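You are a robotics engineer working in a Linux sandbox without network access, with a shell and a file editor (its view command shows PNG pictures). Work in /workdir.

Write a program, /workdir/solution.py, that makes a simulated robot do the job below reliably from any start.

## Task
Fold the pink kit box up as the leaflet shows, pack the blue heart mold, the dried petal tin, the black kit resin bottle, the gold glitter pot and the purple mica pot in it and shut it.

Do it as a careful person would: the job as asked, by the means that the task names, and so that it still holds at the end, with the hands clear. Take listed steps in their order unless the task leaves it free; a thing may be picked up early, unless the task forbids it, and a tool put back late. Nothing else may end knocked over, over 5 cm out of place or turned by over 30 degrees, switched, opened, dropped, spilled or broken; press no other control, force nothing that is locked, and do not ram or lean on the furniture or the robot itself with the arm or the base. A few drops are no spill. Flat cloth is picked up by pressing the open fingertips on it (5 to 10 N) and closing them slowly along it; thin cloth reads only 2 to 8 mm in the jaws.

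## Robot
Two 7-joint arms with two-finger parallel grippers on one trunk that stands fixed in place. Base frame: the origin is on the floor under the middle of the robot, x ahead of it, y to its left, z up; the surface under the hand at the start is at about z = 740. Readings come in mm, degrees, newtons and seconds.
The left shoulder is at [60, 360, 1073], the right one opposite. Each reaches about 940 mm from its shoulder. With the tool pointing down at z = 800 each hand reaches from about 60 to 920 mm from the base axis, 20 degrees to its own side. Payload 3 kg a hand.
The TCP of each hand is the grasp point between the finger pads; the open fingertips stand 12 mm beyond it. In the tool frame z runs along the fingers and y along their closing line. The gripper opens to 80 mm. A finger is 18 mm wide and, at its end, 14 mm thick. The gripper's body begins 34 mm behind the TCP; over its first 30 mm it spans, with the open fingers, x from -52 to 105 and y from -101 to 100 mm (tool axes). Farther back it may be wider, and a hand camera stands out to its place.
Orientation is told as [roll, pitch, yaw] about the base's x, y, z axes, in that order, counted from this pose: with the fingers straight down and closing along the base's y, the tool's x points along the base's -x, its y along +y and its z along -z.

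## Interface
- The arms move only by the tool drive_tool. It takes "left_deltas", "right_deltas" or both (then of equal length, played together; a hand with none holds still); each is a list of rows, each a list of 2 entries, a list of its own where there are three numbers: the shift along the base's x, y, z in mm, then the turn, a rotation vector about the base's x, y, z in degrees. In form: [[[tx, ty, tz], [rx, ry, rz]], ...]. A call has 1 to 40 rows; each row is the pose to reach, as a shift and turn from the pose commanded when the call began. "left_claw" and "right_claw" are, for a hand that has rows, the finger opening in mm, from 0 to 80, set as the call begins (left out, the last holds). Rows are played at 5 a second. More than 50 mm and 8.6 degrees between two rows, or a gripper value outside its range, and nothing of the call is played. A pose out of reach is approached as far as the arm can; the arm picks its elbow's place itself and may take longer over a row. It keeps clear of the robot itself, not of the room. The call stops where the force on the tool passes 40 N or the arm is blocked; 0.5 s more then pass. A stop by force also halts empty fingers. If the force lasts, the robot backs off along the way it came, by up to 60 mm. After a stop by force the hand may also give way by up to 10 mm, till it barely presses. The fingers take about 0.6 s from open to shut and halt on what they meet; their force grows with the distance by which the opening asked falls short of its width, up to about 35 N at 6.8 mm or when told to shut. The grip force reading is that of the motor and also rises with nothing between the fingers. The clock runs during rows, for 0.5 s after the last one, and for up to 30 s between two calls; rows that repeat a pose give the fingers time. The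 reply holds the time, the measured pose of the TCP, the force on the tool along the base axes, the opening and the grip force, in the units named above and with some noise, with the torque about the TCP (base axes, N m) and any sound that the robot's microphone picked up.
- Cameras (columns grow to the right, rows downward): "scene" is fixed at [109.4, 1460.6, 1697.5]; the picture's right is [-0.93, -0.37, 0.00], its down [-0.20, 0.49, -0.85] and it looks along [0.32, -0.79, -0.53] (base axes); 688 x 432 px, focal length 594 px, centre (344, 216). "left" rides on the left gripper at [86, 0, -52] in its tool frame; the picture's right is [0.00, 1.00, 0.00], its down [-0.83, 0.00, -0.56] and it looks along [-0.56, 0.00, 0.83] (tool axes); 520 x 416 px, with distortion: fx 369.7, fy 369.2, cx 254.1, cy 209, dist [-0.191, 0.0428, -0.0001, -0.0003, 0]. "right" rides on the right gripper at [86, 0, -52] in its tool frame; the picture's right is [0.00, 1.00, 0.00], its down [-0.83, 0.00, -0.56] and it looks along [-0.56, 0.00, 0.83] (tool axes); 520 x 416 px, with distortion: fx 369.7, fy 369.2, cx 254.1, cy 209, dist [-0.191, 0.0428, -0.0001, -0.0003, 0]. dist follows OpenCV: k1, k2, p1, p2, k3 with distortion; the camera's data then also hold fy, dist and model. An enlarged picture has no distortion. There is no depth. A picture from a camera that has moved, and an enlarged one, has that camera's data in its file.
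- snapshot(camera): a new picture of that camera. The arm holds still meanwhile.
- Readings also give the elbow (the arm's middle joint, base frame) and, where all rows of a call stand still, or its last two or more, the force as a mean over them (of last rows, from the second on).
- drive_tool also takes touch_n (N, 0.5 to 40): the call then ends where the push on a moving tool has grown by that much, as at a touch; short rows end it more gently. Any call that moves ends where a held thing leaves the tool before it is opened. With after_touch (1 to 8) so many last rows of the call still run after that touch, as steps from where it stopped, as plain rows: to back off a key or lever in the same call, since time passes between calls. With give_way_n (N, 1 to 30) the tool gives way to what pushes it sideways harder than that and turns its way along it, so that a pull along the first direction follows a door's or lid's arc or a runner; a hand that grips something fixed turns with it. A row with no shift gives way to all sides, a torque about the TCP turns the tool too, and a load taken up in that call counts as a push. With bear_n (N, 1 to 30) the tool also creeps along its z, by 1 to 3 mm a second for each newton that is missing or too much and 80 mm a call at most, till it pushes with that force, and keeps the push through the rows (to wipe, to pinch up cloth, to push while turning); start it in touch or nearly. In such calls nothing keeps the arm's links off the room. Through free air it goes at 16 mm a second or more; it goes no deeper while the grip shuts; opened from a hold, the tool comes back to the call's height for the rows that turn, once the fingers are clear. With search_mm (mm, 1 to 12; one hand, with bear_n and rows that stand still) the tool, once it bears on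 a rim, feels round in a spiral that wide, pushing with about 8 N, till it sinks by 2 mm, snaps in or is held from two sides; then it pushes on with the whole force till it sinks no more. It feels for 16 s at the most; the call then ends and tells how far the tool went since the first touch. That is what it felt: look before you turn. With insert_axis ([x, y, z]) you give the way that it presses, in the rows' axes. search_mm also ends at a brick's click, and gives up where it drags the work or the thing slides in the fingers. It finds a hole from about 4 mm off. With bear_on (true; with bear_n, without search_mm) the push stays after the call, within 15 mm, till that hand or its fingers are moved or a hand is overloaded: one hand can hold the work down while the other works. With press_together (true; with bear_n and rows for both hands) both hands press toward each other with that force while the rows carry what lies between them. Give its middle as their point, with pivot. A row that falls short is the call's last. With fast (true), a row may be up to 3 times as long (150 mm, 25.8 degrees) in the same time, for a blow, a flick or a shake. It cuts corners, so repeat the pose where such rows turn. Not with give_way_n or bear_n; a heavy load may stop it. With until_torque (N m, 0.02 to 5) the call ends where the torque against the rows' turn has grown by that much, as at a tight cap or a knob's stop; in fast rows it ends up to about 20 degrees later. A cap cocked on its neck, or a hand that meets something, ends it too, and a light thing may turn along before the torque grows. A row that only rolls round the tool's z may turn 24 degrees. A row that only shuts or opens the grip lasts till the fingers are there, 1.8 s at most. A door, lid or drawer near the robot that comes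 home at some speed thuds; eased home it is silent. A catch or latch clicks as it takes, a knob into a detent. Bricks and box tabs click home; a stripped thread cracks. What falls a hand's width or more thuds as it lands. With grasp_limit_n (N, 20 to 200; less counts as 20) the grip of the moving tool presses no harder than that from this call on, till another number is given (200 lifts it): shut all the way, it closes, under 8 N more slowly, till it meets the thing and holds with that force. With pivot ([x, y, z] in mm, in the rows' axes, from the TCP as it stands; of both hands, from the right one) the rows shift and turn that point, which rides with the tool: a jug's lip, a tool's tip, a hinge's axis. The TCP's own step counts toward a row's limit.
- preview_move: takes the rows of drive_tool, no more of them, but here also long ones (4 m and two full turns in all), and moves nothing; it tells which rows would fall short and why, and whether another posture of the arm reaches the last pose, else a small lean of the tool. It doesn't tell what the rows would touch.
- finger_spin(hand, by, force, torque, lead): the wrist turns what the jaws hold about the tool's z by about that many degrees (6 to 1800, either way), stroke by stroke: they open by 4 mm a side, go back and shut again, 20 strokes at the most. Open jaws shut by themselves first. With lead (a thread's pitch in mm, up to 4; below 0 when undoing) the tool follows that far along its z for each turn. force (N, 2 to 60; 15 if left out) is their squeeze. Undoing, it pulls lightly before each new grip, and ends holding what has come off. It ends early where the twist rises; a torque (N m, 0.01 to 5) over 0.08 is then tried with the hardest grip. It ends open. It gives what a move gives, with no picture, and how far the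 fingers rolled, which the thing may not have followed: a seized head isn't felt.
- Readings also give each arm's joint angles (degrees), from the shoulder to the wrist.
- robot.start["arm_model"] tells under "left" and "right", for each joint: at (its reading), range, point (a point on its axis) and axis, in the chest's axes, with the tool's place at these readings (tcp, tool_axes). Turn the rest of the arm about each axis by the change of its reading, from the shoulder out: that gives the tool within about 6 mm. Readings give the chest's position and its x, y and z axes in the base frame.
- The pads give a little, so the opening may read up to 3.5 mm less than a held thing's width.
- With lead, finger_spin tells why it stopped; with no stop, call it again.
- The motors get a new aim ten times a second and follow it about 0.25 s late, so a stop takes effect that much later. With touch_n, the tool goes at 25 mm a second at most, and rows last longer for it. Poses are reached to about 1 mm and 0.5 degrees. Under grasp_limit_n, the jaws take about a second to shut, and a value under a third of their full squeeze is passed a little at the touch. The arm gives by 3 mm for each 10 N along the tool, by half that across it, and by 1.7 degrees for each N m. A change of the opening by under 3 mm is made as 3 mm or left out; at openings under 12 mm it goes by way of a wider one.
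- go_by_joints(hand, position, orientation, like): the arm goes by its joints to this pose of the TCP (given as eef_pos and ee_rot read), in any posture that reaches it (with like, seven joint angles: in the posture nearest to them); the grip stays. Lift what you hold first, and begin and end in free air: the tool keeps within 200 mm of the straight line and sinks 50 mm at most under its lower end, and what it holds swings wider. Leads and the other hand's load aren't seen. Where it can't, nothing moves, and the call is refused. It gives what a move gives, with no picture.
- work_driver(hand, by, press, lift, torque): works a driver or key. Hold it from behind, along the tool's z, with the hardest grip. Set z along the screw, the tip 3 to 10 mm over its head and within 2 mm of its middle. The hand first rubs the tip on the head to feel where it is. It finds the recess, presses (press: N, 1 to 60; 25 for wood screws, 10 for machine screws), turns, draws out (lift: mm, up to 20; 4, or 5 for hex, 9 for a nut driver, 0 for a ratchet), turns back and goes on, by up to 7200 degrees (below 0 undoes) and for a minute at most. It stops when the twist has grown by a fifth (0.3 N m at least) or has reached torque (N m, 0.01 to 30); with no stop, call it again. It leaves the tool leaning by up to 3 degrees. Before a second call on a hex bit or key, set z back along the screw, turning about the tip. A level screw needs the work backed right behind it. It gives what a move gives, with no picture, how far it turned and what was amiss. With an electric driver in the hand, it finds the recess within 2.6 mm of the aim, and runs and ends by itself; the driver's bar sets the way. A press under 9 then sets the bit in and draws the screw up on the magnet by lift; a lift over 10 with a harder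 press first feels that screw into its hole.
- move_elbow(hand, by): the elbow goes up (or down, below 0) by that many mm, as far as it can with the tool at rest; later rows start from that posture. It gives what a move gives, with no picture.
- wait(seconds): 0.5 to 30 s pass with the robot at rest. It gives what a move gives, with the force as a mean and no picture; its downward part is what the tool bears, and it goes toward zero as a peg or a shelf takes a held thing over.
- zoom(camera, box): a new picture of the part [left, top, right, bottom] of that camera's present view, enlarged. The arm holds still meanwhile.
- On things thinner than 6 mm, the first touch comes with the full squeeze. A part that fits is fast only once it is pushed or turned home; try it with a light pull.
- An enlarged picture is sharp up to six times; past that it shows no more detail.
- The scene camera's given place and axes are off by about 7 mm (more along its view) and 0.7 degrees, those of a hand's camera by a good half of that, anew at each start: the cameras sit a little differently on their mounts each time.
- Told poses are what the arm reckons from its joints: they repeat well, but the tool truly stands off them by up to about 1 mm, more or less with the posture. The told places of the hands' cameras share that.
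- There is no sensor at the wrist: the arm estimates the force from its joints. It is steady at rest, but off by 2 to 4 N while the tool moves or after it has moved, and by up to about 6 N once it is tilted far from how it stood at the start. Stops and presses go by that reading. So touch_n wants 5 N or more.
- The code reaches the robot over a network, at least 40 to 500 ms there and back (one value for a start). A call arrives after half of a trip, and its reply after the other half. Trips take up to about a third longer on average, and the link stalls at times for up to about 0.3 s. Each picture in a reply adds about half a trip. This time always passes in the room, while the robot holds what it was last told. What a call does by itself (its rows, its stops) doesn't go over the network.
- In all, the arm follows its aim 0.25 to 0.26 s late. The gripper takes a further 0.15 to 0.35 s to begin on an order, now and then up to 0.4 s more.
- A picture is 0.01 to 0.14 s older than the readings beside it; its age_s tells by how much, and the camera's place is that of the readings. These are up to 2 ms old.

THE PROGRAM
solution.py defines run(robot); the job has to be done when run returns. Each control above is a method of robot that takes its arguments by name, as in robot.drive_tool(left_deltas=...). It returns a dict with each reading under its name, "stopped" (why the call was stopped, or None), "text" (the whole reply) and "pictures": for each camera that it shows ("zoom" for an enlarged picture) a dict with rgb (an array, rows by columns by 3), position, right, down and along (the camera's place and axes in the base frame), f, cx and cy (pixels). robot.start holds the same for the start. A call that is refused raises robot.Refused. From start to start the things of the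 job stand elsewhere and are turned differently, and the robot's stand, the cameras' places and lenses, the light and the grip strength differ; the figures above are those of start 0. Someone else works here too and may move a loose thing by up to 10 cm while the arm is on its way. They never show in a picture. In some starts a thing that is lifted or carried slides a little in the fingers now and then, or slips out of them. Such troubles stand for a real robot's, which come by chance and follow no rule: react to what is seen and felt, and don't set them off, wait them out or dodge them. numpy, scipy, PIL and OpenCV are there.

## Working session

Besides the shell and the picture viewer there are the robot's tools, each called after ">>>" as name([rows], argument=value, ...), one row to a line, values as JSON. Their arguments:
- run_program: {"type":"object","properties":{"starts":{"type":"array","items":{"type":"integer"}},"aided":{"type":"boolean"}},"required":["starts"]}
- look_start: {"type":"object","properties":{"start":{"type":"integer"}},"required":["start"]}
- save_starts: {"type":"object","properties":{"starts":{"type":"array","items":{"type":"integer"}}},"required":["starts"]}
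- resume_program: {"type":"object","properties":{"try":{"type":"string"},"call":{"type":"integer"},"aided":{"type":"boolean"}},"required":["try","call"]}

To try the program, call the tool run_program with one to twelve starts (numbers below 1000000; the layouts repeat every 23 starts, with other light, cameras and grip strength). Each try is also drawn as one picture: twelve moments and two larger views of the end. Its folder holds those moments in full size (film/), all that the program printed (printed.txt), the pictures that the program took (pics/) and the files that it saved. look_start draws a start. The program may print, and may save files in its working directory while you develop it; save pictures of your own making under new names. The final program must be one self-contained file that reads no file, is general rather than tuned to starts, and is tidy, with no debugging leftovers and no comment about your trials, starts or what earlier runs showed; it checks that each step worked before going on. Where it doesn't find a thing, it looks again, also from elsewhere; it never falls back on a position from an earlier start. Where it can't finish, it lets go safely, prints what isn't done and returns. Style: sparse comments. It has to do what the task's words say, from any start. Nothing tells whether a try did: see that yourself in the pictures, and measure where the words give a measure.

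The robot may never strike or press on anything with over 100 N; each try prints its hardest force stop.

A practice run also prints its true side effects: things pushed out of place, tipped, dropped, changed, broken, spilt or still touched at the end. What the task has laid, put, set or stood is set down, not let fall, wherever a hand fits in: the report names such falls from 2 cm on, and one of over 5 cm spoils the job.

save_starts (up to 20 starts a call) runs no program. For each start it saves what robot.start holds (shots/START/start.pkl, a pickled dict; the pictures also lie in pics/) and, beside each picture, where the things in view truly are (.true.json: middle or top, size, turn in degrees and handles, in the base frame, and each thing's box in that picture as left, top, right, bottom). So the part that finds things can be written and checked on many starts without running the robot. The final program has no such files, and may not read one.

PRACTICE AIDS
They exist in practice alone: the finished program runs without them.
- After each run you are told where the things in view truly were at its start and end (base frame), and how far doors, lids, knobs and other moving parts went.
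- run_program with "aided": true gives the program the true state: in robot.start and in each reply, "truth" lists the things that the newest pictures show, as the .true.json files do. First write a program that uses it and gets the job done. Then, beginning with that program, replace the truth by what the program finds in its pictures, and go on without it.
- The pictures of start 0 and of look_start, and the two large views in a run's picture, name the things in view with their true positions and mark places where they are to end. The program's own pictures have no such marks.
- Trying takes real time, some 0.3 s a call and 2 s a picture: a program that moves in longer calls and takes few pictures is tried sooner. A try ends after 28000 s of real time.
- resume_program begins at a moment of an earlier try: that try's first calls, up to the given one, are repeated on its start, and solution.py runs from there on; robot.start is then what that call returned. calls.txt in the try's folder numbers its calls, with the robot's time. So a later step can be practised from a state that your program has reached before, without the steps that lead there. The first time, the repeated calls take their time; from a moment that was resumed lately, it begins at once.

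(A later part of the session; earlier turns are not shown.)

```bash
cd /workdir; cat src/c_goods.py src/c_eyes.py; cat src/x_dev.py
```

```text
def rectangle(length, width, middle=0):
    return middle + vec(1, -1, -1, 1) * length / 2 + 1j * vec(1, 1, -1, -1) * width / 2


def circle(radius):
    return radius * np.exp(2j * np.pi * np.arange(20) / 20)


class Shape:
    """A good as it lies. Its x runs along its length and the fingers close along its y. `marks` are outlines
    at the given height, as complex corners, each with a weight: above 0 where the inside is brighter, below 0
    where it is darker, 0 where it may be either."""

    def __init__(self, size, *marks, is_round=False):
        self.length, self.width, self.height = size
        self.is_round, self.marks = is_round, []
        for corners, weight in marks:
            for a, b in zip(corners, np.roll(corners, -1)):
                count = max(1, int(abs(b - a) / 4))
                self.marks += [(a + (b - a) * (k + 0.5) / count, 1j * (b - a) / abs(b - a), weight) for k in range(count)]


class Place(Frame):
    """The frame under the middle of a good that lies in that shape."""

    def __init__(self, origin, yaw, shape):
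        super().__init__(origin, yaw)
        self.shape = shape

    def rim(self):
        x, y = self.shape.length / 2, self.shape.width / 2
        if self.shape.is_round:
            return np.array([self.point(x * cos(a), y * sin(a)) for a in range(0, 360, 30)])
        return np.array([self.point(x * i, y * j) for i in (-1, 0, 1) for j in (-1, 0, 1)])

    def distance(self, points):
        radius = self.shape.width / 2 if self.shape.is_round else 3
        over = abs(self.local(points)[..., :2]) - vec(self.shape.length, self.shape.width) / 2 + radius
        return np.linalg.norm(np.maximum(over, 0), axis=-1) + np.minimum(over.max(-1), 0) - radius


# `slot` is a good's x, y and yaw in the box; `shapes` show it upright, then as it may lie after a fall.
Good = namedtuple('Good', 'name slot colour shapes')
HEART = np.array([6, 10.5 + 5j, 9.5 + 12j, 3 + 16j, -5 + 13j, -18, -5 - 13j, 3 - 16j, 9.5 - 12j, 10.5 - 5j])
POT = (Shape((40, 40, 22), (rectangle(13, 27), 2), (circle(18.9), 0), is_round=True),
       Shape((40, 40, 20), (circle(19), 0), is_round=True))
GOODS = [
    Good('blue heart mold', (33, -31, 90), 'blue',
         (Shape((48, 48, 18), (rectangle(47, 47), 1.5), (HEART, 0)),
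          Shape((48, 48, 18), (rectangle(47, 47), 1)),
          Shape((48, 18, 47), (rectangle(47, 17.5), 1)))),
    Good('dried petal tin', (32, 38, 90), 'silver',
         (Shape((62, 40, 18), (rectangle(25, 29), 0), (rectangle(61, 39.5), 0)),
          Shape((62, 40, 18), (rectangle(57, 35), 0)),
          Shape((62, 18, 39), (rectangle(58, 16), 1)))),
    Good('black kit resin bottle', (-35, 3, 0), 'black',
         (Shape((72, 30, 20), (rectangle(32, 22, -8.5), 1), (rectangle(19, 14.5, 24), 1)),
          Shape((72, 30, 16), (rectangle(52, 30, -10), -1), (rectangle(18, 17, 26), 2)),
          Shape((72, 20, 24), (rectangle(52, 21, -10), -1), (rectangle(18, 17, 26), 2)))),
    Good('gold glitter pot', (-36, 48, 90), 'gold', POT),
    Good('purple mica pot', (-36, -42, 90), 'purple', POT)]
TWIN = {GOODS[3]: GOODS[4], GOODS[4]: GOODS[3]}


def match(picture, shape, centre, reach, cell, yaws):
    """Scores the shape's marks at the spots round `centre`, level with it: spots, best yaws, scores."""
    count, margin = int(reach / cell), int(42 / cell)
    line = np.arange(-count - margin, count + margin + 1) * cell
    spots = centre + np.stack(np.meshgrid(line, line, [0]), -1)[:, :, 0]
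    at = picture.project(spots)
    light = np.log(picture.read(cv2.GaussianBlur(picture.rgb, (0, 0), 0.2 + cell / 3), at) + 20)
    down, across = np.gradient(cv2.GaussianBlur(light, (0, 0), 0.8 / cell), cell, axis=(0, 1))
    slopes = ((across + 1j * down) * picture.shows(at)[..., None]).astype(np.complex64)
    bluer = 1.7 * slopes[..., 2] - 0.7 * slopes[..., 0]
    slope = bluer / np.sqrt(abs(bluer) ** 2 + 0.03 ** 2)
    either = (slopes ** 2).mean(2) / ((abs(slopes) ** 2).mean(2) + 0.02 ** 2)
    size = 2 * count + 1
    scores = np.zeros((len(yaws), size, size), np.float32)
    for score, spin in zip(scores, np.exp(1j * np.radians(yaws))):
        for point, inward, weight in shape.marks:
            i, j = margin + round((point * spin).imag / cell), margin + round((point * spin).real / cell)
            way = np.conj(inward * spin)
            image, factor = (slope, way * weight) if weight else (either, way ** 2)
            score += (image[i:i + size, j:j + size] * complex(factor)).real
    total = sum(abs(weight) or 1 for _, _, weight in shape.marks)
    return spots[margin:-margin, margin:-margin], yaws[scores.argmax(0)], scores.max(0) / total


def candidates(picture, shape, centre, reach):
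    """The best matches of the shape within reach of `centre`, taken to stand level with it: scores and places."""
    spots, yaws, scores = match(picture, shape, centre + Z * shape.height, reach, 2, np.arange(0, 360, 6))
    for _ in range(5):
        best = np.unravel_index(scores.argmax(), scores.shape)
        near, turned, fine = match(picture, shape, spots[best], 3, 0.5, yaws[best] + np.arange(-6, 7))
        k = np.unravel_index(fine.argmax(), fine.shape)
        yield fine[k], Place(near[k] - Z * shape.height, turned[k], shape)
        scores[np.linalg.norm(spots - spots[best], axis=-1) < 14] = 0


def side_colour(picture, good, foot):
    """From -1 to 1, whether an upright pot's side shows the good's own colour or the other pot's."""
    toward = picture.camera()[0] - foot
    angles = np.degrees(np.arctan2(toward[1], toward[0])) + np.arange(-50, 51, 10)
    side = [foot + vec(18 * cos(a), 18 * sin(a), height) for a in angles for height in (2, 6, 10)]
    red, green, blue = picture.read(picture.rgb, picture.project(np.array(side))).T + 5
    share = np.mean((blue < 0.5 * green) & (red < 1.7 * green)) - np.mean((blue > 1.35 * green) & (blue > red))
    return np.clip(3 * share * (1 if good.colour == 'gold' else -1), -1, 1)


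def off_colour(picture, good, place):
    """The share of the place's top that is not of the good's colour. Table and box are redder than the goods."""
    shape = place.shape
    top = [place.point(x * shape.length, y * shape.width, shape.height)
           for x in np.linspace(-0.35, 0.35, 5) for y in (-0.25, 0, 0.25)]
    red, green, blue = np.log(picture.read(picture.rgb, picture.project(np.array(top))).T + 20)
    redness = red - (green + blue) / 2
    fits = {'blue': (redness < 0.03) & (green > 4.75), 'silver': (redness < 0.14) & (green > 4.6),
            'black': redness < 0.14, 'gold': green - blue > 0.18, 'purple': blue - green > 0.18}
    return 1 - fits[good.colour].mean()


def spot_goods(picture, centre, reach, goods):
    """The score and place of each good that the picture shows. `goods` holds the shapes that each may lie in."""
    sightings = []
    for good, shapes in goods.items():
        for shape in shapes:
            for score, place in candidates(picture, shape, centre, reach):
                if shape is POT[0]:
                    colour = side_colour(picture, good, place.origin)
                    score -= 0.25 - 0.2 * (colour if TWIN[good] in goods else abs(colour))
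                elif len(shapes) > 1 or good.colour == 'black':
                    score -= (0.35 if reach > 30 else 0.1) * off_colour(picture, good, place)
                sightings.append((score, good, place))
    found = {}
    for score, good, place in sorted(sightings, key=lambda sighting: -sighting[0]):
        if score > 0.62 and good not in found and all(p.distance(place.origin) > 8 for _, p in found.values()):
            found[good] = score, place
    return found


CAMERA, SIGHT = vec(86, 0, -52), unit(vec(-0.56, 0, 0.83))
BOARD, FLOOR, LAYER = 8.0, 3.0, 19.0  # thickness of the goods' board, of the box's floor and of a good
FARTHEST = 860  # goods are not sought beyond this x


def view(target, yaw, distance, pitch=0):
    """The tool pose whose camera looks at the target from that distance."""
    axes = turn(Z, yaw) @ turn(Y, pitch) @ TOOL_DOWN
    return target - axes @ (SIGHT * distance + CAMERA), axes


def box_views(centre, distance):
    """Two views that stand apart along x as well as y, so that no edge is ambiguous in both."""
    return {'left': view(centre + vec(30, 95, 0), -85, distance), 'right': view(centre - Y * 95, 30, distance)}


class Eyes:
    """Keeps track of the box and the goods with the hand cameras."""

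    def __init__(self, robot, arms):
        self.robot, self.arms, self.card = robot, arms, Card()
        self.mounts = {hand: np.zeros(6) for hand in HANDS}
        self.state, self.loose = None, list(self.card.index)
        self.goods, self.shapes = {}, {good: good.shapes[:1] for good in GOODS}

    @property
    def box(self):
        return Frame((*self.state[:2], TABLE), self.state[2])

    def angle(self, name):
        return self.state[self.card.index[name]]

    def fix(self, folds):
        """Takes these hinges to be locked at the given folds."""
        for name, angle in folds.items():
            self.state[self.card.index[name]] = angle
        self.loose = [name for name in self.loose if name not in folds]

    def picture(self, hand):
        return Picture(self.robot.snapshot(camera=hand)['pictures'][hand], self.mounts[hand])

    def shoot(self, views):
        self.arms.withdraw(views)
        return [self.picture(hand) for hand in views]

    def find_blank(self):
        """Searches the table for the flat blank, and calibrates the camera mounts on it."""
        for x, y in (650, 180), (650, 180), (680, 0), (720, 300):
            centre = vec(x, y, TABLE)
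            pictures = self.shoot({h: view(centre + Y * 110 * SIGN[h], -20 * SIGN[h], 480) for h in HANDS})
            fit = Fit(self.card, pictures, np.r_[x, y, np.zeros(1 + len(self.card.index))])
            fit.search_place(170, 55, 7)
            fit.search_place(16, 4, 2)
            fit.refine(mounts=self.mounts.values(), scales=(4, 2, 2))
            if fit.quality() > 0.5:
                centre = vec(*fit.state[:2], TABLE)
                pictures += self.shoot({'left': view(centre + vec(20, 190, 0), 0, 300),
                                        'right': view(centre - Y * 100, 100, 300)})
                pictures += self.shoot(box_views(centre, 320))
                fit.refine(mounts=self.mounts.values(), scales=(4, 2, 2, 1, 1))
                if all(Fit(self.card, [picture], fit.state).quality() > 0.45 for picture in pictures):
                    self.state = fit.state
                    return
            for mount in self.mounts.values():
                mount[:] = 0
        raise GiveUp('finding the flat box')

    def track(self, y=0, folds=None, place=None, distance=320):
        """Measures the box anew, round the line y of its frame. `folds` and `place` are what the last step
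        should have brought about; they are weighed against its having changed nothing."""
        folds, hoped = folds or {}, self.state.copy()
        hoped[[self.card.index[name] for name in folds]] = list(folds.values())
        if place:
            hoped[:3] = *place.origin[:2], place.yaw
        for distance, search in (distance, (20, 5, 4)), (460, (130, 35, 7)), (520, (200, 50, 7)):
            pictures = self.shoot(box_views(Frame((*hoped[:2], TABLE), hoped[2]).point(0, y), distance))
            fits = [Fit(self.card, pictures, state) for state in (hoped, self.state)]
            for fit in fits:
                fit.search_place(*search)
                fit.refine(scales=(4, 4, 2))
                fit.settle(folds, self.loose)
            fit = max(fits, key=lambda fit: fit.score(fit.state, 2))
            if fit.quality() > 0.55:
                self.state = fit.state
                return
        raise GiveUp('finding the box')

    def lid_gap(self):
        """The angle by which the lid stands ajar: where the print on it agrees between the two cameras."""
        pictures = self.shoot(box_views(self.box.origin, 420))
        face = np.stack(np.meshgrid(np.arange(-70, 71), np.arange(160, 291), [-1.5]), -1)[:, :, 0]
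        state, back, lid = self.state.copy(), self.card.index['back'], self.card.index['lid']

        def agreement(gap):
            state[[back, lid]] = 90, 90 - gap
            rotation, shift = (part[lid - 2] for part in self.card.place(state))
            prints = [p.read(p.rgb[..., 1], p.project(face @ rotation.T + shift)) for p in pictures]
            a, b = (np.tanh((cv2.GaussianBlur(p, (0, 0), 1.5) - cv2.GaussianBlur(p, (0, 0), 6)) / 8) for p in prints)
            return (cv2.matchTemplate(a, b[4:-4, 4:-4], cv2.TM_CCOEFF_NORMED) - 0.03 * np.hypot(*np.mgrid[-4:5, -4:5])).max()

        best, gap = max((agreement(gap), gap) for gap in np.arange(-4, 25, 0.5))
        return gap if best > 0.35 else 90

    def inside(self, point):
        return (abs(self.box.local(point)[:2]) < 90).all()

    def level(self, picture, place):
        """The height of what a good stands on: the box's floor, the grey board or the brown table."""
        if self.inside(place.origin):
            return TABLE + FLOOR
        ring = (place.rim() - place.origin) * 1.25
        before = place.origin + ring[ring @ (picture.camera()[0] - place.origin) > 0]
        red, _, blue = picture.read(picture.rgb, picture.project(before)).T
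        return TABLE + BOARD if np.percentile(red / (blue + 1), 30) < 1.45 else TABLE

    def spot(self, picture, centre, reach, among=GOODS):
        """Sightings round `centre`, each at the level that it stands on. A fallen good may lie on another."""
        seen = spot_goods(picture, centre, reach, {good: self.shapes[good] for good in among})
        for good, (score, place) in list(seen.items()):
            ground, eye = self.level(picture, place), picture.camera()[0] - Z * place.shape.height
            fallen, options = len(self.shapes[good]) > 1, []
            for level, doubt in [(ground, 0)] + [(ground + LAYER, 0.03)] * fallen:
                if fallen or level != centre[2]:
                    foot = place.origin + (place.origin - eye) * (level - centre[2]) / (centre[2] - eye[2])
                    again = spot_goods(picture, vec(*foot[:2], level), 6, {good: [place.shape]})
                    options += [(score - doubt, place) for score, place in again.values()]
            seen[good] = max(options, key=lambda option: option[0], default=seen[good])
        return seen

    def note(self, good, place, sure):
        """Keeps a sighting, unless the good is known to lie on the other side of the box's walls. A pot's
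        colour hardly shows from above, so such a pot may be the other one."""
        for name in good, TWIN.get(good, good):
            known = self.goods.get(name)
            if place.origin[0] < FARTHEST and (not known or self.inside(known.origin) == self.inside(place.origin)):
                if sure or not known:
                    self.goods[name] = place
                return

    def stand_aside(self):
        pose = self.box.pose(-60, 330, 230, 0, 0, 10)
        if np.linalg.norm(self.arms.aim['left'][0] - pose[0]) > 30:
            self.arms.withdraw({'left': pose})

    def look_into_box(self):
        """Measures the box from the right hand and notes which goods lie in it."""
        before = {good: self.goods.pop(good) for good in list(self.goods) if self.inside(self.goods[good].origin)}
        for retry in False, True:
            if retry:
                self.track(60, distance=360)
            self.stand_aside()
            picture, = self.shoot({'right': view(self.box.origin, self.box.yaw, 290, 12)})
            fit = Fit(self.card, [picture], self.state)
            fit.search_place(12, 4, 2)
            fit.refine()
            if fit.quality() > 0.55:
                self.state = fit.state
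                break
        seen = self.spot(picture, self.box.point(0, 0, FLOOR), 90)
        swapped = any(before[pot].distance(seen[twin][1].origin) < -8
                      for pot, twin in TWIN.items() if pot in before and twin in seen)
        for good, (score, place) in seen.items():
            if self.inside(place.origin):
                self.note(TWIN.get(good, good) if swapped else good, place, score > 0.7)

    def search(self, good, first=0):
        """Scans the table until it sees the good; returns whether it did."""
        self.stand_aside()
        spots = [(680, -150), (620, -270), (760, -200), (730, 0), (580, -110)]
        for x, y in spots[first:] + spots[:first]:
            centre = vec(x, y, TABLE + BOARD)
            picture, = self.shoot({'right': view(centre, 0, 360, 15)})
            for other, (score, place) in self.spot(picture, centre, 200).items():
                if not self.inside(place.origin):
                    self.note(other, place, score > 0.75)
            if good in self.goods:
                return True
        self.shapes[good] = good.shapes
        return False

    def look_at(self, good, widely):
        """Measures the good anew from where the hand stands; returns whether it was seen."""
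        picture, centre = self.picture('right'), self.goods.pop(good).origin
        least = 0.68 if len(self.shapes[good]) == 1 else 0.64
        for reach, among in [(120, GOODS)] * widely + [(24, [good])]:
            for other, (score, place) in self.spot(picture, centre, reach, among).items():
                if score > (least if other is good else 0.8):
                    self.note(other, place, True)
            if good in self.goods:
                return True
        return False


# ---- dev only
import sys,pickle,time,builtins,copy
np.set_printoptions(suppress=True,linewidth=200,precision=1)
def wrap(angle, period=360): return (angle + period / 2) % period - period / 2
KEYS={'left side':('side',-1),'right side':('side',1),'left front ear':('ear',-1,-1),'right front ear':('ear',1,-1),'left back ear':('ear',-1,1),'right back ear':('ear',1,1),'front wall':'front','wall top':'top','inner wall':'inner','back wall':'back','lid':'lid','left lid wing':('wing',-1),'right lid wing':('wing',1),'lid flap':'flap'}
ABBR=dict(zip(KEYS.values(),'LS RS LF RF LB RB FW WT IW BW LID LW RW FL'.split()))
VERBOSE=[]; TRUTH={}; LOG=[]; CALLS=[0]; FRESH={}; SHOWN={}; STATES=[]; OUT=[]; TRACE=[]; LOUD=False; NOW={}
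def print(*a):
    t=' '.join(map(str,a)); OUT.append(t)
    if LOUD or t.startswith(('Not done','Stopped')): builtins.print(t)
class Spy:
    def __init__(s,r): s.r=r; s.start=r.start; s.Refused=r.Refused; s.take(r.start); CALLS[0]=0
    def take(s,o):
        CALLS[0]+=1
        for t in o.get('truth') or []: n=t['name'].replace('pink kit box ',''); TRUTH[n]=t; FRESH[n]=CALLS[0]
        if 'left_eef_pos' in o: NOW.update({k:v for k,v in o.items() if k not in('pictures','truth')})
        return o
    def __getattr__(s,n):
        def f(**k):
            try: o=s.take(getattr(s.r,n)(**k))
            except s.r.Refused as e:
                print(f'   #{CALLS[0]} REFUSED',WHERE(),str(e)[:200]); raise
            TRACE.append(dict(call=CALLS[0],name=n,where=WHERE(),args=k,reply={k:v for k,v in o.items() if k not in('pictures',)}))
            if n!='snapshot':
                ex=[l for l in o['text'].split('\n') if not l.startswith(('time_s','left_','right_','chest','left joints allow','right joints allow','stops so far')) and 'as much as was asked' not in l and 'held thing left' not in l]
                if VERBOSE: print(f' #{CALLS[0]}',WHERE().split('<')[-1],' '.join(f'{ABBR[v]}={TRUTH[k]["now"]:.0f}' for k,v in KEYS.items() if ABBR[v] in VERBOSE and FRESH.get(k)==CALLS[0]),*[f"{h[0]}F{np.round(o[h+'_wrist_force']).astype(int).tolist()} w{o[h+'_width']} g{o[h+'_gripper_force']:.0f}" for h in HANDS if h in VERBOSE],*([TRUTH['pink kit box']['centre'][:2],TRUTH['pink kit box']['yaw'],TRUTH['pink kit box']['tilt'] or ''] if TRUTH else []))
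                if ex: print(f'   #{CALLS[0]} !!',WHERE(),' | '.join(ex)[:170])
            return o
        return f
def WHERE(n=2):
    f=sys._getframe(1); w=[]
    while f:
        if f.f_code.co_name not in ('f','drive','go','run','until','work','follow','WHERE','<module>','wrapped','picture','dev_picture','shoot','<listcomp>','<lambda>','REPORT','fold','slide') and f.f_code.co_filename==WHERE.__code__.co_filename: w.append(f'{f.f_code.co_name}:{f.f_lineno}')
        f=f.f_back
    return '<'.join(w[:n])
PIV={'back wall':(0,86.6),'right side':(91.5,0),'left side':(-91.5,0),'front wall':(0,-86.6)}
def TRUEBOX():
    t=TRUTH['pink kit box']; A=[(0,0)];B=[t['centre'][:2]]
    for k,v in PIV.items():
        if k in TRUTH and FRESH[k]>=CALLS[0]-1: A.append(v);B.append(TRUTH[k]['pivot'][:2])
    A=np.array(A,float);B=np.array(B,float); yaw=t['yaw']
    if len(A)>=4:
        a=A-A.mean(0);c=B-B.mean(0); yaw=(yaw+2*np.degrees(np.arctan2((a[:,0]*c[:,1]-a[:,1]*c[:,0]).sum(),(a*c).sum())))/3
    return Frame((*(B-A@turn(Z,yaw)[:2,:2].T).mean(0),TABLE),yaw)
def TRUEANGLES(): return {v:TRUTH[k]['now'] for k,v in KEYS.items() if k in TRUTH and FRESH[k]>=CALLS[0]-1}
def dev_picture(s,h):
    o=s.robot.snapshot(camera=h); p=dict(o['pictures'][h]); p['rgb']=cv2.imencode('.png',p['rgb'])[1]
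    LOG.append(dict(hand=h,pic=p,where=WHERE(3),call=CALLS[0],truth=dict(TRUTH),fresh=dict(FRESH),mount=s.mounts[h].copy(),state=copy.copy(s.state),loose=list(s.loose)))
    return Picture(o['pictures'][h],s.mounts[h])
Eyes.picture=dev_picture
QUAL=[0]
_quality=Fit.quality
def dev_quality(s): QUAL[0]=_quality(s); return QUAL[0]
Fit.quality=dev_quality
def SAVE(s): STATES.append(dict(call=CALLS[0],state=s.state.tolist(),mounts={h:m.tolist() for h,m in s.mounts.items()},loose=list(s.loose),goods={g.name:(f.origin.tolist(),float(f.yaw)) for g,f in s.goods.items()}))
def REPORT(s,tag,t0):
    SAVE(s); A=TRUEANGLES() if TRUTH else {}; parts=[]
    for k,n in ABBR.items():
        a=s.angle(k); bad=k in A and abs(A[k]-a)>5
        if abs(a-SHOWN.get(k,0))>4 or bad: parts.append(f'{n}={a:.0f}'+(f'(true {A[k]:.0f})' if bad else '')); SHOWN[k]=a
    e=''
    if TRUTH: B=TRUEBOX(); e=f'err {s.state[0]-B.origin[0]:.1f},{s.state[1]-B.origin[1]:.1f},{s.state[2]-B.yaw:.1f}'
    print(f'#{CALLS[0]} t{NOW["time_s"]:.0f}',tag,*parts,f'box {s.state[0]:.0f},{s.state[1]:.0f},{s.state[2]:.1f}',e,f'q{QUAL[0]:.2f}','j3',*[f"{NOW[h+'_joint angles'][2]:.0f}" for h in HANDS],f'cpu{time.process_time()-t0:.0f}')
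def GOODREP(s,gs):
    w=[]
    for g in gs:
        if g not in s.goods: w.append(g.name.split()[-2]+':-'); continue
        f=s.goods[g]; t=TRUTH.get(g.name); w.append(f'{g.name.split()[-2]}:'+(f'in{s.box.local(f.origin)[:2].round().astype(int).tolist()}' if s.inside(f.origin) else f'{f.origin.round().astype(int).tolist()}'))
        if t: w[-1]+=f'e{np.linalg.norm(f.origin[:2]-t["centre"][:2]):.1f}'+('' if g in TWIN else f'/{wrap(f.yaw-t["yaw"],90):.0f}')+(f' S{g.shapes.index(f.shape)}T{t["tilt"]}' if t['tilt']>5 or f.shape is not g.shapes[0] else '')
    return ' '.join(w)
def hook(name,after):
    inner=getattr(Eyes,name)
    def wrapped(s,*a,**k):
        t0=time.process_time(); r=inner(s,*a,**k); after(s,t0,r,*a); return r
    setattr(Eyes,name,wrapped)
STEP=['']
hook('find_blank',lambda s,t0,r:REPORT(s,'blank '+str([m.round(1).tolist() for m in s.mounts.values()]),t0))
hook('track',lambda s,t0,r,*a:REPORT(s,STEP[0],t0))
hook('look_into_box',lambda s,t0,r:REPORT(s,'into '+GOODREP(s,[g for g in GOODS if g in s.goods and s.inside(s.goods[g].origin)]),t0))
hook('search',lambda s,t0,r,*a:print(f'#{CALLS[0]} search',GOODREP(s,GOODS),f'cpu{time.process_time()-t0:.0f}'))
hook('look_at',lambda s,t0,r,g,*a:print(f'#{CALLS[0]}   look',GOODREP(s,[g]),f'cpu{time.process_time()-t0:.0f}'))
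hook('lid_gap',lambda s,t0,r:print(f'#{CALLS[0]} gap',r,{ABBR[k]:a for k,a in (TRUEANGLES() if TRUTH else {}).items() if k in('back','lid','flap')}))
_until=Job.until
def dev_until(s,what,*a,**k): STEP[0]=what.split()[-1]; return _until(s,what,*a,**k)
dev_until.__code__=dev_until.__code__.replace(co_name='until')
Job.until=dev_until
_run=run
def run(robot):
    try: _run(Spy(robot))
    finally:
        open('out.txt','w').write('\n'.join(OUT)+'\n')
        pickle.dump(LOG,open('log.pkl','wb')); pickle.dump(STATES,open('states.pkl','wb')); pickle.dump(TRACE,open('trace.pkl','wb'))
```

```bash
cd /workdir; bash mk.sh a_arms.py b_model.py c_goods.py c_eyes.py d_job.py; wc solution.py; ls runs/072_start139; sed -n 1,200p runs/072_start139/out.txt | cut -c1-220 | tail -70; cat runs/072_start139/printed.txt | tail -20
```

```text
 1316  8131 66030 solution.py
calls.txt
film
film.png
log.pkl
out.txt
pics
printed.txt
solution.py
states.pkl
trace.pkl
#134 t348 box LF=90 RF=90 WT=83(true 91) IW=96(true 88) box 597,84,-8.8 err 0.5,0.8,0.2 q0.95 j3 8 5 cpu2
#148 t390 box WT=83(true 91) IW=96(true 88) RW=97 box 602,85,-7.2 err 1.2,0.8,0.8 q0.95 j3 12 5 cpu1
#162 t432 box WT=83(true 91) IW=96(true 88) LW=97 box 602,86,-8.1 err 1.9,0.8,0.9 q0.93 j3 12 6 cpu1
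#174 t467 box WT=83(true 91) IW=96(true 88) FL=56 box 605,87,-8.0 err 2.2,0.2,0.0 q0.93 j3 12 8 cpu1
#187 t506 wall WT=83(true 93) IW=96(true 86) BW=29 LID=-5 FL=122(true 50) box 604,88,-8.0 err 1.2,0.5,0.0 q0.92 j3 2 22 cpu3
#190 search heart:[774, -188, 748]e2.1/1 petal:[648, -187, 748]e2.0/0 resin:[772, -104, 748]e0.5/-1 glitter:[684, -102, 748]e1.6 mica:[599, -107, 748]e2.0 cpu1
#192   look heart:[776, -188, 748]e0.5/1 cpu0
#194   look heart:[776, -190, 748]e0.5/1 cpu0
#204 t550 into heart:in[34, -28]e1.4/-1 WT=83(true 93) IW=96(true 86) FL=122(true 50) box 603,88,-8.1 err 0.1,0.4,0.2 q0.87 j3 -5 16 cpu0
#206   look petal:[647, -187, 748]e1.0/0 cpu1
#208   look petal:[646, -187, 748]e0.5/0 cpu0
#215 DROP dried petal tin from [ 44. -38.] to [ -12. -163.   17.] tilt 180
The dried petal tin slipped out of the fingers.
#219 t581 into heart:in[34, -28]e1.8/-1 WT=83(true 93) IW=96(true 86) FL=122(true 50) box 604,88,-8.1 err 0.4,0.7,0.2 q0.86 j3 -5 15 cpu1
#221 search heart:in[34, -28]e1.8/-1 petal:[570, -73, 748]e1.8/1 S1T180 resin:[772, -104, 748]e0.5/0 glitter:[684, -102, 748]e2.0 mica:[600, -108, 748]e2.1 cpu1
#223   look petal:[573, -73, 740]e3.9/1 S1T180 cpu1
#225   look petal:[572, -76, 740]e4.9/0 S1T180 cpu0
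#235 t620 into heart:in[34, -28]e1.5/-1 petal:in[28, 32]e1.1/2 S1T180 WT=83(true 93) IW=96(true 86) FL=122(true 50) box 603,88,-8.1 err 0.1,0.5,0.2 q0.86 j3 -5 20 cpu0
#237   look resin:[772, -104, 748]e1.1/1 cpu1
#239   look resin:[771, -104, 748]e2.1/0 cpu0
#249 t654 into heart:in[34, -28]e1.7/-1 petal:in[28, 31]e2.4/0 S1T180 resin:in[-38, 5]e0.1/3 WT=83(true 93) IW=96(true 86) FL=122(true 50) box 604,88,-8.1 err 0.1,0.7,0.2 q0.86 j3 -5 21 cpu0
#251   look glitter:[684, -102, 748]e0.7 cpu0
#253   look glitter:[683, -102, 748]e0.5 cpu0
#263 t688 into heart:in[34, -28]e1.6/-1 petal:in[28, 33]e0.1/2 S1T180 resin:in[-38, 5]e0.1/3 glitter:in[-34, -53]e1.2 WT=83(true 93) IW=96(true 86) FL=122(true 50) box 604,88,-8.1 err 0.2,0.6,0.2 q0.87 j3 -5 22 cpu0
#265   look glitter:- cpu1
#267 t698 into heart:in[34, -28]e1.6/0 petal:in[28, 31]e2.6/0 S1T180 resin:in[-38, 5]e0.2/2 glitter:in[-34, -52]e1.9 WT=83(true 93) IW=96(true 86) FL=122(true 50) box 604,88,-8.1 err 0.3,0.5,0.2 q0.87 j3 -5 24 cpu0
#269   look glitter:- cpu1
#271 t710 into heart:in[34, -28]e1.3/0 petal:in[28, 31]e2.3/1 S1T180 resin:in[-37, 4]e0.6/4 glitter:in[-34, -52]e1.9 WT=83(true 93) IW=96(true 86) FL=122(true 50) box 603,88,-8.1 err 0.1,0.8,0.2 q0.85 j3 -5 24 cpu0
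#273   look glitter:- cpu1
#275 t721 into heart:in[34, -28]e1.5/0 petal:in[28, 31]e2.2/1 S1T180 resin:in[-38, 5]e0.4/2 glitter:in[-34, -52]e1.8 WT=83(true 93) IW=96(true 86) FL=122(true 50) box 604,88,-8.1 err 0.2,0.5,0.2 q0.88 j3 -5 26 cpu0
#277   look glitter:- cpu1
#279 t732 into heart:in[34, -28]e1.7/-1 petal:in[28, 31]e2.6/1 S1T180 resin:in[-38, 5]e0.4/2 glitter:in[-34, -53]e1.4 WT=83(true 93) IW=96(true 86) FL=122(true 50) box 604,88,-8.1 err 0.5,0.5,0.2 q0.87 j3 -5 25 cpu1
#281   look glitter:- cpu1
#283 t743 into heart:in[34, -28]e1.5/-1 petal:in[28, 31]e2.7/1 S1T180 resin:in[-38, 5]e0.2/2 glitter:in[-34, -53]e1.7 WT=83(true 93) IW=96(true 86) FL=122(true 50) box 604,88,-8.1 err 0.3,0.4,0.1 q0.87 j3 -5 26 cpu0
#285   look mica:[602, -110, 748]e1.6 cpu1
#287   look mica:[602, -110, 748]e0.7 cpu0
#294 DROP purple mica pot from [-12.  -1.] to [ -6. -50.  27.] tilt 17
The purple mica pot slipped out of the fingers.
#298 t774 into heart:in[37, -27]e1.8/2 petal:in[28, 31]e2.8/1 S1T180 resin:in[-38, 5]e0.3/2 glitter:in[-42, -55]e2.0 WT=83(true 93) IW=96(true 86) FL=122(true 50) box 603,88,-8.1 err -0.0,0.3,0.1 q0.87 j3 -5 26 cpu1
#308 search heart:in[37, -27]e1.8/2 petal:in[28, 31]e2.8/1 S1T180 resin:in[-38, 5]e0.3/2 glitter:in[-42, -55]e2.0 mica:- cpu5
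#316 t811 box WT=83(true 93) IW=96(true 86) FL=45 box 589,129,-8.9 err 0.8,0.6,0.1 q0.86 j3 2 31 cpu1
#319 t819 into heart:in[37, -28]e1.8/2 petal:in[28, 31]e2.2/1 S1T180 resin:in[-37, 4]e0.3/3 glitter:in[-43, -55]e2.2 WT=83(true 93) IW=96(true 86) box 589,129,-8.9 err 0.6,0.4,0.2 q0.86 j3 -6 25 cpu1
#329 search heart:in[37, -28]e1.8/2 petal:in[28, 31]e2.2/1 S1T180 resin:in[-37, 4]e0.3/3 glitter:in[-43, -55]e2.2 mica:- cpu5
#331 t843 into heart:in[37, -28]e1.4/1 petal:in[28, 30]e2.8/1 S1T180 resin:in[-37, 4]e0.4/2 glitter:in[-43, -55]e1.8 WT=83(true 93) IW=96(true 86) box 589,129,-8.9 err 0.6,0.3,0.2 q0.87 j3 -6 24 cpu1
#341 search heart:in[37, -28]e1.4/1 petal:in[28, 30]e2.8/1 S1T180 resin:in[-37, 4]e0.4/2 glitter:in[-43, -55]e1.8 mica:- cpu5
#343 t867 into heart:in[37, -27]e2.8/-1 petal:in[28, 31]e1.8/1 S1T180 resin:in[-37, 4]e0.3/2 glitter:in[-43, -55]e2.4 WT=83(true 93) IW=96(true 86) box 589,129,-8.9 err 0.5,0.9,0.2 q0.87 j3 -6 26 cpu1
#353 search heart:in[37, -27]e2.8/-1 petal:in[28, 31]e1.8/1 S1T180 resin:in[-37, 4]e0.3/2 glitter:in[-43, -55]e2.4 mica:- cpu6
#355 t891 into heart:in[37, -28]e2.2/-1 petal:in[28, 31]e2.0/1 S1T180 resin:in[-37, 4]e0.3/2 glitter:in[-43, -55]e2.4 WT=83(true 93) IW=96(true 86) box 589,129,-8.9 err 0.7,0.6,0.2 q0.87 j3 -6 25 cpu1
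#365 search heart:in[37, -28]e2.2/-1 petal:in[28, 31]e2.0/1 S1T180 resin:in[-37, 4]e0.3/2 glitter:in[-43, -55]e2.4 mica:- cpu5
#367 t914 into heart:in[37, -27]e2.6/-1 petal:in[28, 31]e2.0/1 S1T180 resin:in[-38, 5]e0.7/3 glitter:in[-43, -55]e2.1 WT=83(true 93) IW=96(true 86) box 589,129,-8.9 err 0.6,0.7,0.2 q0.88 j3 -6 24 cpu1
#369   look glitter:- cpu1
#371 t925 into heart:in[37, -28]e2.1/-1 petal:in[28, 31]e2.0/1 S1T180 resin:in[-38, 5]e0.5/3 glitter:in[-43, -55]e2.3 WT=83(true 93) IW=96(true 86) box 589,129,-8.9 err 0.6,0.6,0.2 q0.88 j3 -6 25 cpu1
#373   look glitter:- cpu1
#375 t937 into heart:in[37, -27]e2.4/1 petal:in[28, 31]e2.3/0 S1T180 resin:in[-38, 5]e0.4/2 glitter:in[-43, -55]e2.3 WT=83(true 93) IW=96(true 86) box 589,129,-8.8 err 0.7,0.5,0.2 q0.88 j3 -6 24 cpu1
#377   look glitter:- cpu1
#379 t948 into heart:in[37, -28]e2.0/-1 petal:in[28, 31]e2.1/1 S1T180 resin:in[-37, 5]e0.4/3 glitter:in[-43, -55]e1.8 WT=83(true 93) IW=96(true 86) box 589,129,-8.9 err 0.5,0.5,0.2 q0.87 j3 -6 25 cpu0
#389 search heart:in[37, -28]e2.0/-1 petal:in[28, 31]e2.1/1 S1T180 resin:in[-37, 5]e0.4/3 glitter:in[-43, -55]e1.8 mica:- cpu5
#391 t972 into heart:in[37, -27]e2.6/-1 petal:in[28, 31]e2.0/1 S1T180 resin:in[-38, 4]e0.1/2 glitter:in[-43, -55]e2.2 WT=83(true 93) IW=96(true 86) box 590,129,-8.8 err 0.9,0.7,0.3 q0.87 j3 -6 26 cpu1
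#401 search heart:in[37, -27]e2.6/-1 petal:in[28, 31]e2.0/1 S1T180 resin:in[-38, 4]e0.1/2 glitter:in[-43, -55]e2.2 mica:- cpu5
#403 t996 into heart:in[37, -28]e1.7/1 petal:in[28, 31]e1.9/1 S1T180 resin:in[-38, 4]e0.5/2 glitter:in[-43, -55]e2.3 WT=83(true 93) IW=96(true 86) box 589,129,-8.9 err 0.3,0.8,0.1 q0.88 j3 -6 26 cpu1
#413 search heart:in[37, -28]e1.7/1 petal:in[28, 31]e1.9/1 S1T180 resin:in[-38, 4]e0.5/2 glitter:in[-43, -55]e2.3 mica:- cpu5
#415 t1020 into heart:in[37, -28]e1.7/2 petal:in[28, 31]e2.0/1 S1T180 resin:in[-37, 4]e0.2/2 glitter:in[-43, -55]e2.3 WT=83(true 93) IW=96(true 86) box 589,129,-8.9 err 0.5,0.7,0.2 q0.87 j3 -6 25 cpu1
#418 t1025 pot WT=83(true 93) IW=96(true 86) box 590,129,-8.8 err 1.5,1.0,0.2 q0.93 j3 1 32 cpu0
#437 gap 5.0 {'BW': 87.2, 'LID': 87.4, 'FL': 90.9}
#444 gap 5.0 {'BW': 87.2, 'LID': 87.4, 'FL': 90.9}
#451 gap 5.0 {'BW': 87.2, 'LID': 87.4, 'FL': 90.9}
#458 gap 5.0 {'BW': 87.2, 'LID': 87.4, 'FL': 90.9}
Not done: packing the gold glitter pot
Not done: packing the purple mica pot
Not done: shutting the lid, and all that follows it
Not done: packing the gold glitter pot
Not done: packing the purple mica pot
Not done: shutting the lid, and all that follows it
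```

```bash
cd /workdir; cat src/y_drop.py; for s in 128 141; do echo == $s; grep -n -i -E "latch|wall|Stopped|inner" runs/072_start$s/out.txt | cut -c1-220 | head -30; done
```

```text
# ---- dev only: lets each good go once on the way, to see how it lands and whether it is recovered
_set_down=Job.set_down; DROPPED=set(); RNG=[]
def set_down(s,good,grasp):
    arms=s.arms
    if not RNG:
        RNG.append(np.random.default_rng(int(NOW['time_s']*10))); DROPPED.update(GOODS[i].name for i in RNG[0].permutation(5)[:3])
    if good.name in DROPPED: return _set_down(s,good,grasp)
    DROPPED.add(good.name); go=arms.go
    def once(paths,*a,**k):
        arms.go=go
        up=paths['right'][0]; go({'right':up},hold=0)
        rows=arms.rows({'right':paths['right'][1:]},30,7)['right']; n=len(rows)
        far=[i for i,r in enumerate(rows) if i>0] or [0]
        i=max(0,int(RNG[0].choice(far))-2)
        if i: arms.drive({'right':rows[:i]},{},{})
        arms.drive({'right':(rows[i:]+rows[-1:]*5)[:5]},{'right':min(80,arms.width('right')+8)},{})
        arms.grip('right',0); t=TRUTH.get(good.name)
        if t: print(f'#{CALLS[0]} DROP',good.name,'from',s.box.local(rows[min(n-1,i+2)][0])[:2].round(),'to',s.box.local(vec(*t['centre'])).round(),'tilt',t['tilt'])
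        return 'held thing left'
    arms.go=once
    return _set_down(s,good,grasp)
Job.set_down=set_down
== 128
2:#28 t67 wall LS=89 LF=-38 LB=-37 box 598,173,2.8 err -1.2,-0.0,0.1 q0.94 j3 5 16 cpu4
10:   #126 !! grip:168<latch:997 stopped in row 1 (right hand): the force on the tool passed its limit at 40 N (the readings are from after the stop); the commanded pose is now the measured one
11:Stopped while latching the inner wall: stopped in row 1 (right hand): the force on the tool passed its limit at 40 N (the readings are from after the stop); the commanded pose is now the measured one
13:   #155 !! grip:168<latch:997 heard: click, click
19:#221 t588 wall BW=27 FL=49 box 607,85,-7.5 err -0.7,0.1,0.5 q0.91 j3 1 21 cpu3
64:   #446 !! reach:177<shut:1185 stopped in row 14 (left hand): the force on the tool passed its limit at 40 N (the readings are from after the stop); the commanded pose is now the measured one
65:Stopped while shutting the lid: stopped in row 14 (left hand): the force on the tool passed its limit at 40 N (the readings are from after the stop); the commanded pose is now the measured one
== 141
2:#28 t64 wall LS=89 LF=-37 LB=-37 box 609,144,7.2 err -0.3,0.4,0.0 q0.93 j3 -1 17 cpu4
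10:   #118 !! roll_front:981<fold_tray:1273 stopped in row 5 (right hand): the force on the tool passed its limit at 40 N (the readings are from after the stop); the commanded pose is now the measured one
11:Stopped while latching the inner wall: stopped in row 5 (right hand): the force on the tool passed its limit at 40 N (the readings are from after the stop); the commanded pose is now the measured one
13:   #145 !! latch:989<roll_front:982 stopped in row 3 (right hand): the force on the tool passed its limit at 40 N (the readings are from after the stop); the commanded pose is now the measured one
14:Stopped while latching the inner wall: stopped in row 3 (right hand): the force on the tool passed its limit at 40 N (the readings are from after the stop); the commanded pose is now the measured one
16:   #170 !! grip:168<latch:997 heard: click, click
22:#236 t578 wall WT=83(true 89) IW=96(true 90) BW=27 box 606,86,-7.9 err 0.6,0.5,0.1 q0.94 j3 -4 21 cpu3
```

>>> run_program(starts=[20,21,22,143,144,145,146,147,148,149,150,151], aided=false)

```text
start 20: the program ran to its end; ended at 686 s after 298 calls; force stops 0; side effects: none; picture: runs/073_start20/film.png
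truly, at the start (base frame, mm): pink kit box middle [667.0, 178.0, 741.0], turned -3.0 degrees; blue heart mold middle [765.0, -184.0, 757.0], turned -91.0 degrees; pink kit box inside top [668.0, 180.0, 743.0], turned -3.0 degrees; dried petal tin middle [636.0, -193.0, 757.0], turned -83.0 degrees; black kit resin bottle middle [755.0, -100.0, 758.0], turned -82.0 degrees; gold glitter pot middle [665.0, -106.0, 759.0], turned -76.0 degrees; purple mica pot middle [580.0, -118.0, 759.0], turned -94.0 degrees; pink kit box left side middle [549.0, 184.0, 741.0], turned to 0.0 degrees (shut 90.0, open 0.0); pink kit box left back ear middle [555.0, 296.0, 741.0], turned to 0.0 degrees (shut 90.0, open 0.0); kit goods board middle [673.0, -148.0, 744.0], turned -86.0 degrees; pink kit box left front ear middle [544.0, 72.0, 741.0], turned to -0.0 degrees (shut 90.0, open 0.0); pink kit box back wall middle [673.0, 292.0, 741.0], turned to -0.0 degrees (shut 90.0, open 0.0); pink kit box front wall middle [662.0, 65.0, 741.0], turned to -0.0 degrees (shut 90.0, open 0.0); pink kit box left lid wing middle [571.0, 408.0, 741.0], turned to 0.0 degrees (shut 90.0, open 0.0); pink kit box wall top middle [661.0, 35.0, 741.0], turned to -0.0 degrees (shut 90.0, open 0.0); pink kit box inner wall middle [659.0, 6.0, 741.0], turned to -0.0 degrees (shut 90.0, open 0.0)
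truly, at the end (base frame, mm): pink kit box middle [606.0, 87.0, 741.0], turned -8.0 degrees; pink kit box wall top middle [596.0, 4.0, 794.0], turned to 92.7 degrees (shut 90.0, open 0.0); pink kit box front wall middle [595.0, 1.0, 768.0], turned to 89.5 degrees (shut 90.0, open 0.0); pink kit box lid flap middle [597.0, 12.0, 772.0], turned to 87.1 degrees (shut 90.0, open 0.0); pink kit box inner wall middle [596.0, 8.0, 768.0], turned to 86.5 degrees (shut 90.0, open 0.0); pink kit box back wall middle [618.0, 174.0, 768.0], turned to 87.6 degrees (shut 90.0, open 0.0); pink kit box left lid wing middle [522.0, 102.0, 774.0], turned to 93.7 degrees (shut 90.0, open 0.0); pink kit box left side middle [516.0, 99.0, 768.0], turned to 89.5 degrees (shut 90.0, open 0.0); pink kit box lid middle [607.0, 94.0, 794.0], turned to 92.6 degrees (shut 90.0, open 0.0); kit goods board middle [673.0, -148.0, 744.0], turned -86.0 degrees; pink kit box right lid wing middle [691.0, 79.0, 774.0], turned to 94.9 degrees (shut 90.0, open 0.0); pink kit box right side middle [697.0, 75.0, 768.0], turned to 89.5 degrees (shut 90.0, open 0.0)
truly, parts that move: pink kit box left side turns from 90 (shut) to 0 (open) degrees: 0 at the start, 0 to 159.7 on the way, 89.5 at the end; pink kit box left back ear turns from 90 (shut) to 0 (open) degrees: 0 at the start, -73.8 to 172 on the way, 89.5 at the end; pink kit box left front ear turns from 90 (shut) to 0 (open) degrees: -0 at the start, -73.8 to 157.3 on the way, 89.6 at the end; pink kit box back wall turns from 90 (shut) to 0 (open) degrees: -0 at the start, -0.5 to 90.5 on the way, 87.6 at the end; pink kit box front wall turns from 90 (shut) to 0 (open) degrees: -0 at the start, -0 to 90.5 on the way, 89.5 at the end; pink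 kit box left lid wing turns from 90 (shut) to 0 (open) degrees: 0 at the start, 0 to 172 on the way, 93.7 at the end; pink kit box wall top turns from 90 (shut) to 0 (open) degrees: -0 at the start, -0 to 134 on the way, 92.7 at the end; pink kit box inner wall turns from 90 (shut) to 0 (open) degrees: -0 at the start, -2.2 to 110 on the way, 86.5 at the end

start 21: the program ran to its end; ended at 692 s after 279 calls; force stops 0; side effects: none; picture: runs/073_start21/film.png
truly, at the start (base frame, mm): pink kit box middle [677.0, 220.0, 741.0], turned 2.0 degrees; blue heart mold middle [772.0, -188.0, 757.0], turned -95.0 degrees; pink kit box inside top [677.0, 222.0, 743.0], turned 2.0 degrees; dried petal tin middle [642.0, -187.0, 757.0], turned -87.0 degrees; black kit resin bottle middle [767.0, -103.0, 758.0], turned -86.0 degrees; gold glitter pot middle [677.0, -102.0, 759.0], turned -80.0 degrees; purple mica pot middle [592.0, -108.0, 759.0], turned -98.0 degrees; pink kit box left side middle [559.0, 216.0, 741.0], turned to 0.0 degrees (shut 90.0, open 0.0); pink kit box left back ear middle [555.0, 328.0, 741.0], turned to 0.0 degrees (shut 90.0, open 0.0); pink kit box back wall middle [673.0, 333.0, 741.0], turned to -0.0 degrees (shut 90.0, open 0.0); pink kit box left front ear middle [564.0, 103.0, 741.0], turned to -0.0 degrees (shut 90.0, open 0.0); pink kit box front wall middle [682.0, 107.0, 741.0], turned to -0.0 degrees (shut 90.0, open 0.0); pink kit box wall top middle [683.0, 77.0, 741.0], turned to -0.0 degrees (shut 90.0, open 0.0); pink kit box right side middle [796.0, 224.0, 741.0], turned to 0.0 degrees (shut 90.0, open 0.0); pink kit box inner wall middle [684.0, 48.0, 741.0], turned to -0.0 degrees (shut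 90.0, open 0.0); pink kit box right back ear middle [791.0, 337.0, 741.0], turned to 0.0 degrees (shut 90.0, open 0.0)
truly, at the end (base frame, mm): pink kit box middle [606.0, 86.0, 741.0], turned -8.0 degrees; pink kit box wall top middle [594.0, 3.0, 794.0], turned to 94.4 degrees (shut 90.0, open 0.0); pink kit box front wall middle [594.0, 0.0, 768.0], turned to 89.5 degrees (shut 90.0, open 0.0); pink kit box lid flap middle [595.0, 11.0, 771.0], turned to 86.8 degrees (shut 90.0, open 0.0); pink kit box inner wall middle [595.0, 7.0, 768.0], turned to 84.8 degrees (shut 90.0, open 0.0); pink kit box back wall middle [619.0, 172.0, 768.0], turned to 87.7 degrees (shut 90.0, open 0.0); pink kit box left lid wing middle [523.0, 102.0, 773.0], turned to 94.9 degrees (shut 90.0, open 0.0); pink kit box left side middle [516.0, 99.0, 768.0], turned to 89.7 degrees (shut 90.0, open 0.0); pink kit box lid middle [608.0, 93.0, 794.0], turned to 93.0 degrees (shut 90.0, open 0.0); kit goods board middle [682.0, -144.0, 744.0], turned -90.0 degrees; pink kit box right side middle [697.0, 72.0, 768.0], turned to 89.7 degrees (shut 90.0, open 0.0); kit box leaflet middle [996.0, 237.0, 873.0], turned -99.0 degrees
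truly, parts that move: pink kit box left side turns from 90 (shut) to 0 (open) degrees: 0 at the start, 0 to 159.5 on the way, 89.7 at the end; pink kit box left back ear turns from 90 (shut) to 0 (open) degrees: 0 at the start, -73.5 to 171.6 on the way, 89.5 at the end; pink kit box back wall turns from 90 (shut) to 0 (open) degrees: -0 at the start, -0.4 to 90.5 on the way, 87.7 at the end; pink kit box left front ear turns from 90 (shut) to 0 (open) degrees: -0 at the start, -73.5 to 156.5 on the way, 89.6 at the end; pink kit box front wall turns from 90 (shut) to 0 (open) degrees: -0 at the start, -0 to 90.5 on the way, 89.5 at the end; pink kit box wall top turns from 90 (shut) to 0 (open) degrees: -0 at the start, -0 to 134.3 on the way, 94.4 at the end; pink kit box right side turns from 90 (shut) to 0 (open) degrees: 0 at the start, 0 to 159.3 on the way, 89.7 at the end; pink kit box inner wall turns from 90 (shut) to 0 (open) degrees: -0 at the start, -1.2 to 97.4 on the way, 84.8 at the end

start 22: the program ran to its end; ended at 715 s after 288 calls; force stops 0; side effects: none; picture: runs/073_start22/film.png
truly, at the start (base frame, mm): pink kit box middle [604.0, 163.0, 741.0], turned -13.0 degrees; blue heart mold middle [764.0, -192.0, 757.0], turned -93.0 degrees; pink kit box inside top [605.0, 165.0, 743.0], turned -13.0 degrees; dried petal tin middle [634.0, -196.0, 757.0], turned -85.0 degrees; black kit resin bottle middle [757.0, -107.0, 758.0], turned -84.0 degrees; gold glitter pot middle [667.0, -110.0, 759.0], turned -78.0 degrees; purple mica pot middle [582.0, -119.0, 759.0], turned -96.0 degrees; pink kit box left side middle [489.0, 191.0, 741.0], turned to -0.0 degrees (shut 90.0, open 0.0); pink kit box left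 back ear middle [516.0, 300.0, 741.0], turned to 0.0 degrees (shut 90.0, open 0.0); pink kit box left front ear middle [463.0, 81.0, 741.0], turned to -0.0 degrees (shut 90.0, open 0.0); pink kit box back wall middle [631.0, 273.0, 741.0], turned to -0.0 degrees (shut 90.0, open 0.0); pink kit box front wall middle [578.0, 53.0, 741.0], turned to -0.0 degrees (shut 90.0, open 0.0); kit goods board middle [673.0, -152.0, 744.0], turned -88.0 degrees; pink kit box wall top middle [571.0, 24.0, 741.0], turned to -0.0 degrees (shut 90.0, open 0.0); pink kit box inner wall middle [564.0, -5.0, 741.0], turned to -0.0 degrees (shut 90.0, open 0.0); pink kit box left lid wing middle [552.0, 407.0, 741.0], turned to 0.0 degrees (shut 90.0, open 0.0)
truly, at the end (base frame, mm): pink kit box middle [608.0, 87.0, 741.0], turned -8.0 degrees; pink kit box wall top middle [596.0, 4.0, 794.0], turned to 92.6 degrees (shut 90.0, open 0.0); pink kit box front wall middle [595.0, 1.0, 768.0], turned to 89.5 degrees (shut 90.0, open 0.0); pink kit box lid flap middle [597.0, 13.0, 771.0], turned to 87.0 degrees (shut 90.0, open 0.0); pink kit box inner wall middle [596.0, 8.0, 768.0], turned to 86.7 degrees (shut 90.0, open 0.0); pink kit box back wall middle [620.0, 174.0, 768.0], turned to 87.7 degrees (shut 90.0, open 0.0); pink kit box left lid wing middle [524.0, 103.0, 773.0], turned to 95.1 degrees (shut 90.0, open 0.0); pink kit box left side middle [517.0, 100.0, 768.0], turned to 89.5 degrees (shut 90.0, open 0.0); pink kit box lid middle [609.0, 94.0, 794.0], turned to 92.8 degrees (shut 90.0, open 0.0); kit goods board middle [673.0, -152.0, 744.0], turned -88.0 degrees; pink kit box right side middle [698.0, 74.0, 768.0], turned to 89.5 degrees (shut 90.0, open 0.0);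 kit box leaflet middle [1004.0, 201.0, 873.0], turned -104.0 degrees
truly, parts that move: pink kit box left side turns from 90 (shut) to 0 (open) degrees: -0 at the start, -0 to 159.6 on the way, 89.5 at the end; pink kit box left back ear turns from 90 (shut) to 0 (open) degrees: 0 at the start, -73.8 to 172 on the way, 89.5 at the end; pink kit box left front ear turns from 90 (shut) to 0 (open) degrees: -0 at the start, -73.8 to 159.9 on the way, 89.6 at the end; pink kit box back wall turns from 90 (shut) to 0 (open) degrees: -0 at the start, -0.3 to 90.5 on the way, 87.7 at the end; pink kit box front wall turns from 90 (shut) to 0 (open) degrees: -0 at the start, -0 to 90.5 on the way, 89.5 at the end; pink kit box wall top turns from 90 (shut) to 0 (open) degrees: -0 at the start, -0 to 131 on the way, 92.6 at the end; pink kit box inner wall turns from 90 (shut) to 0 (open) degrees: -0 at the start, -0 to 105.9 on the way, 86.7 at the end; pink kit box left lid wing turns from 90 (shut) to 0 (open) degrees: 0 at the start, 0 to 172 on the way, 95.1 at the end

start 143: the program ran to its end; ended at 731 s after 279 calls; force stops 0; side effects: none; picture: runs/073_start143/film.png
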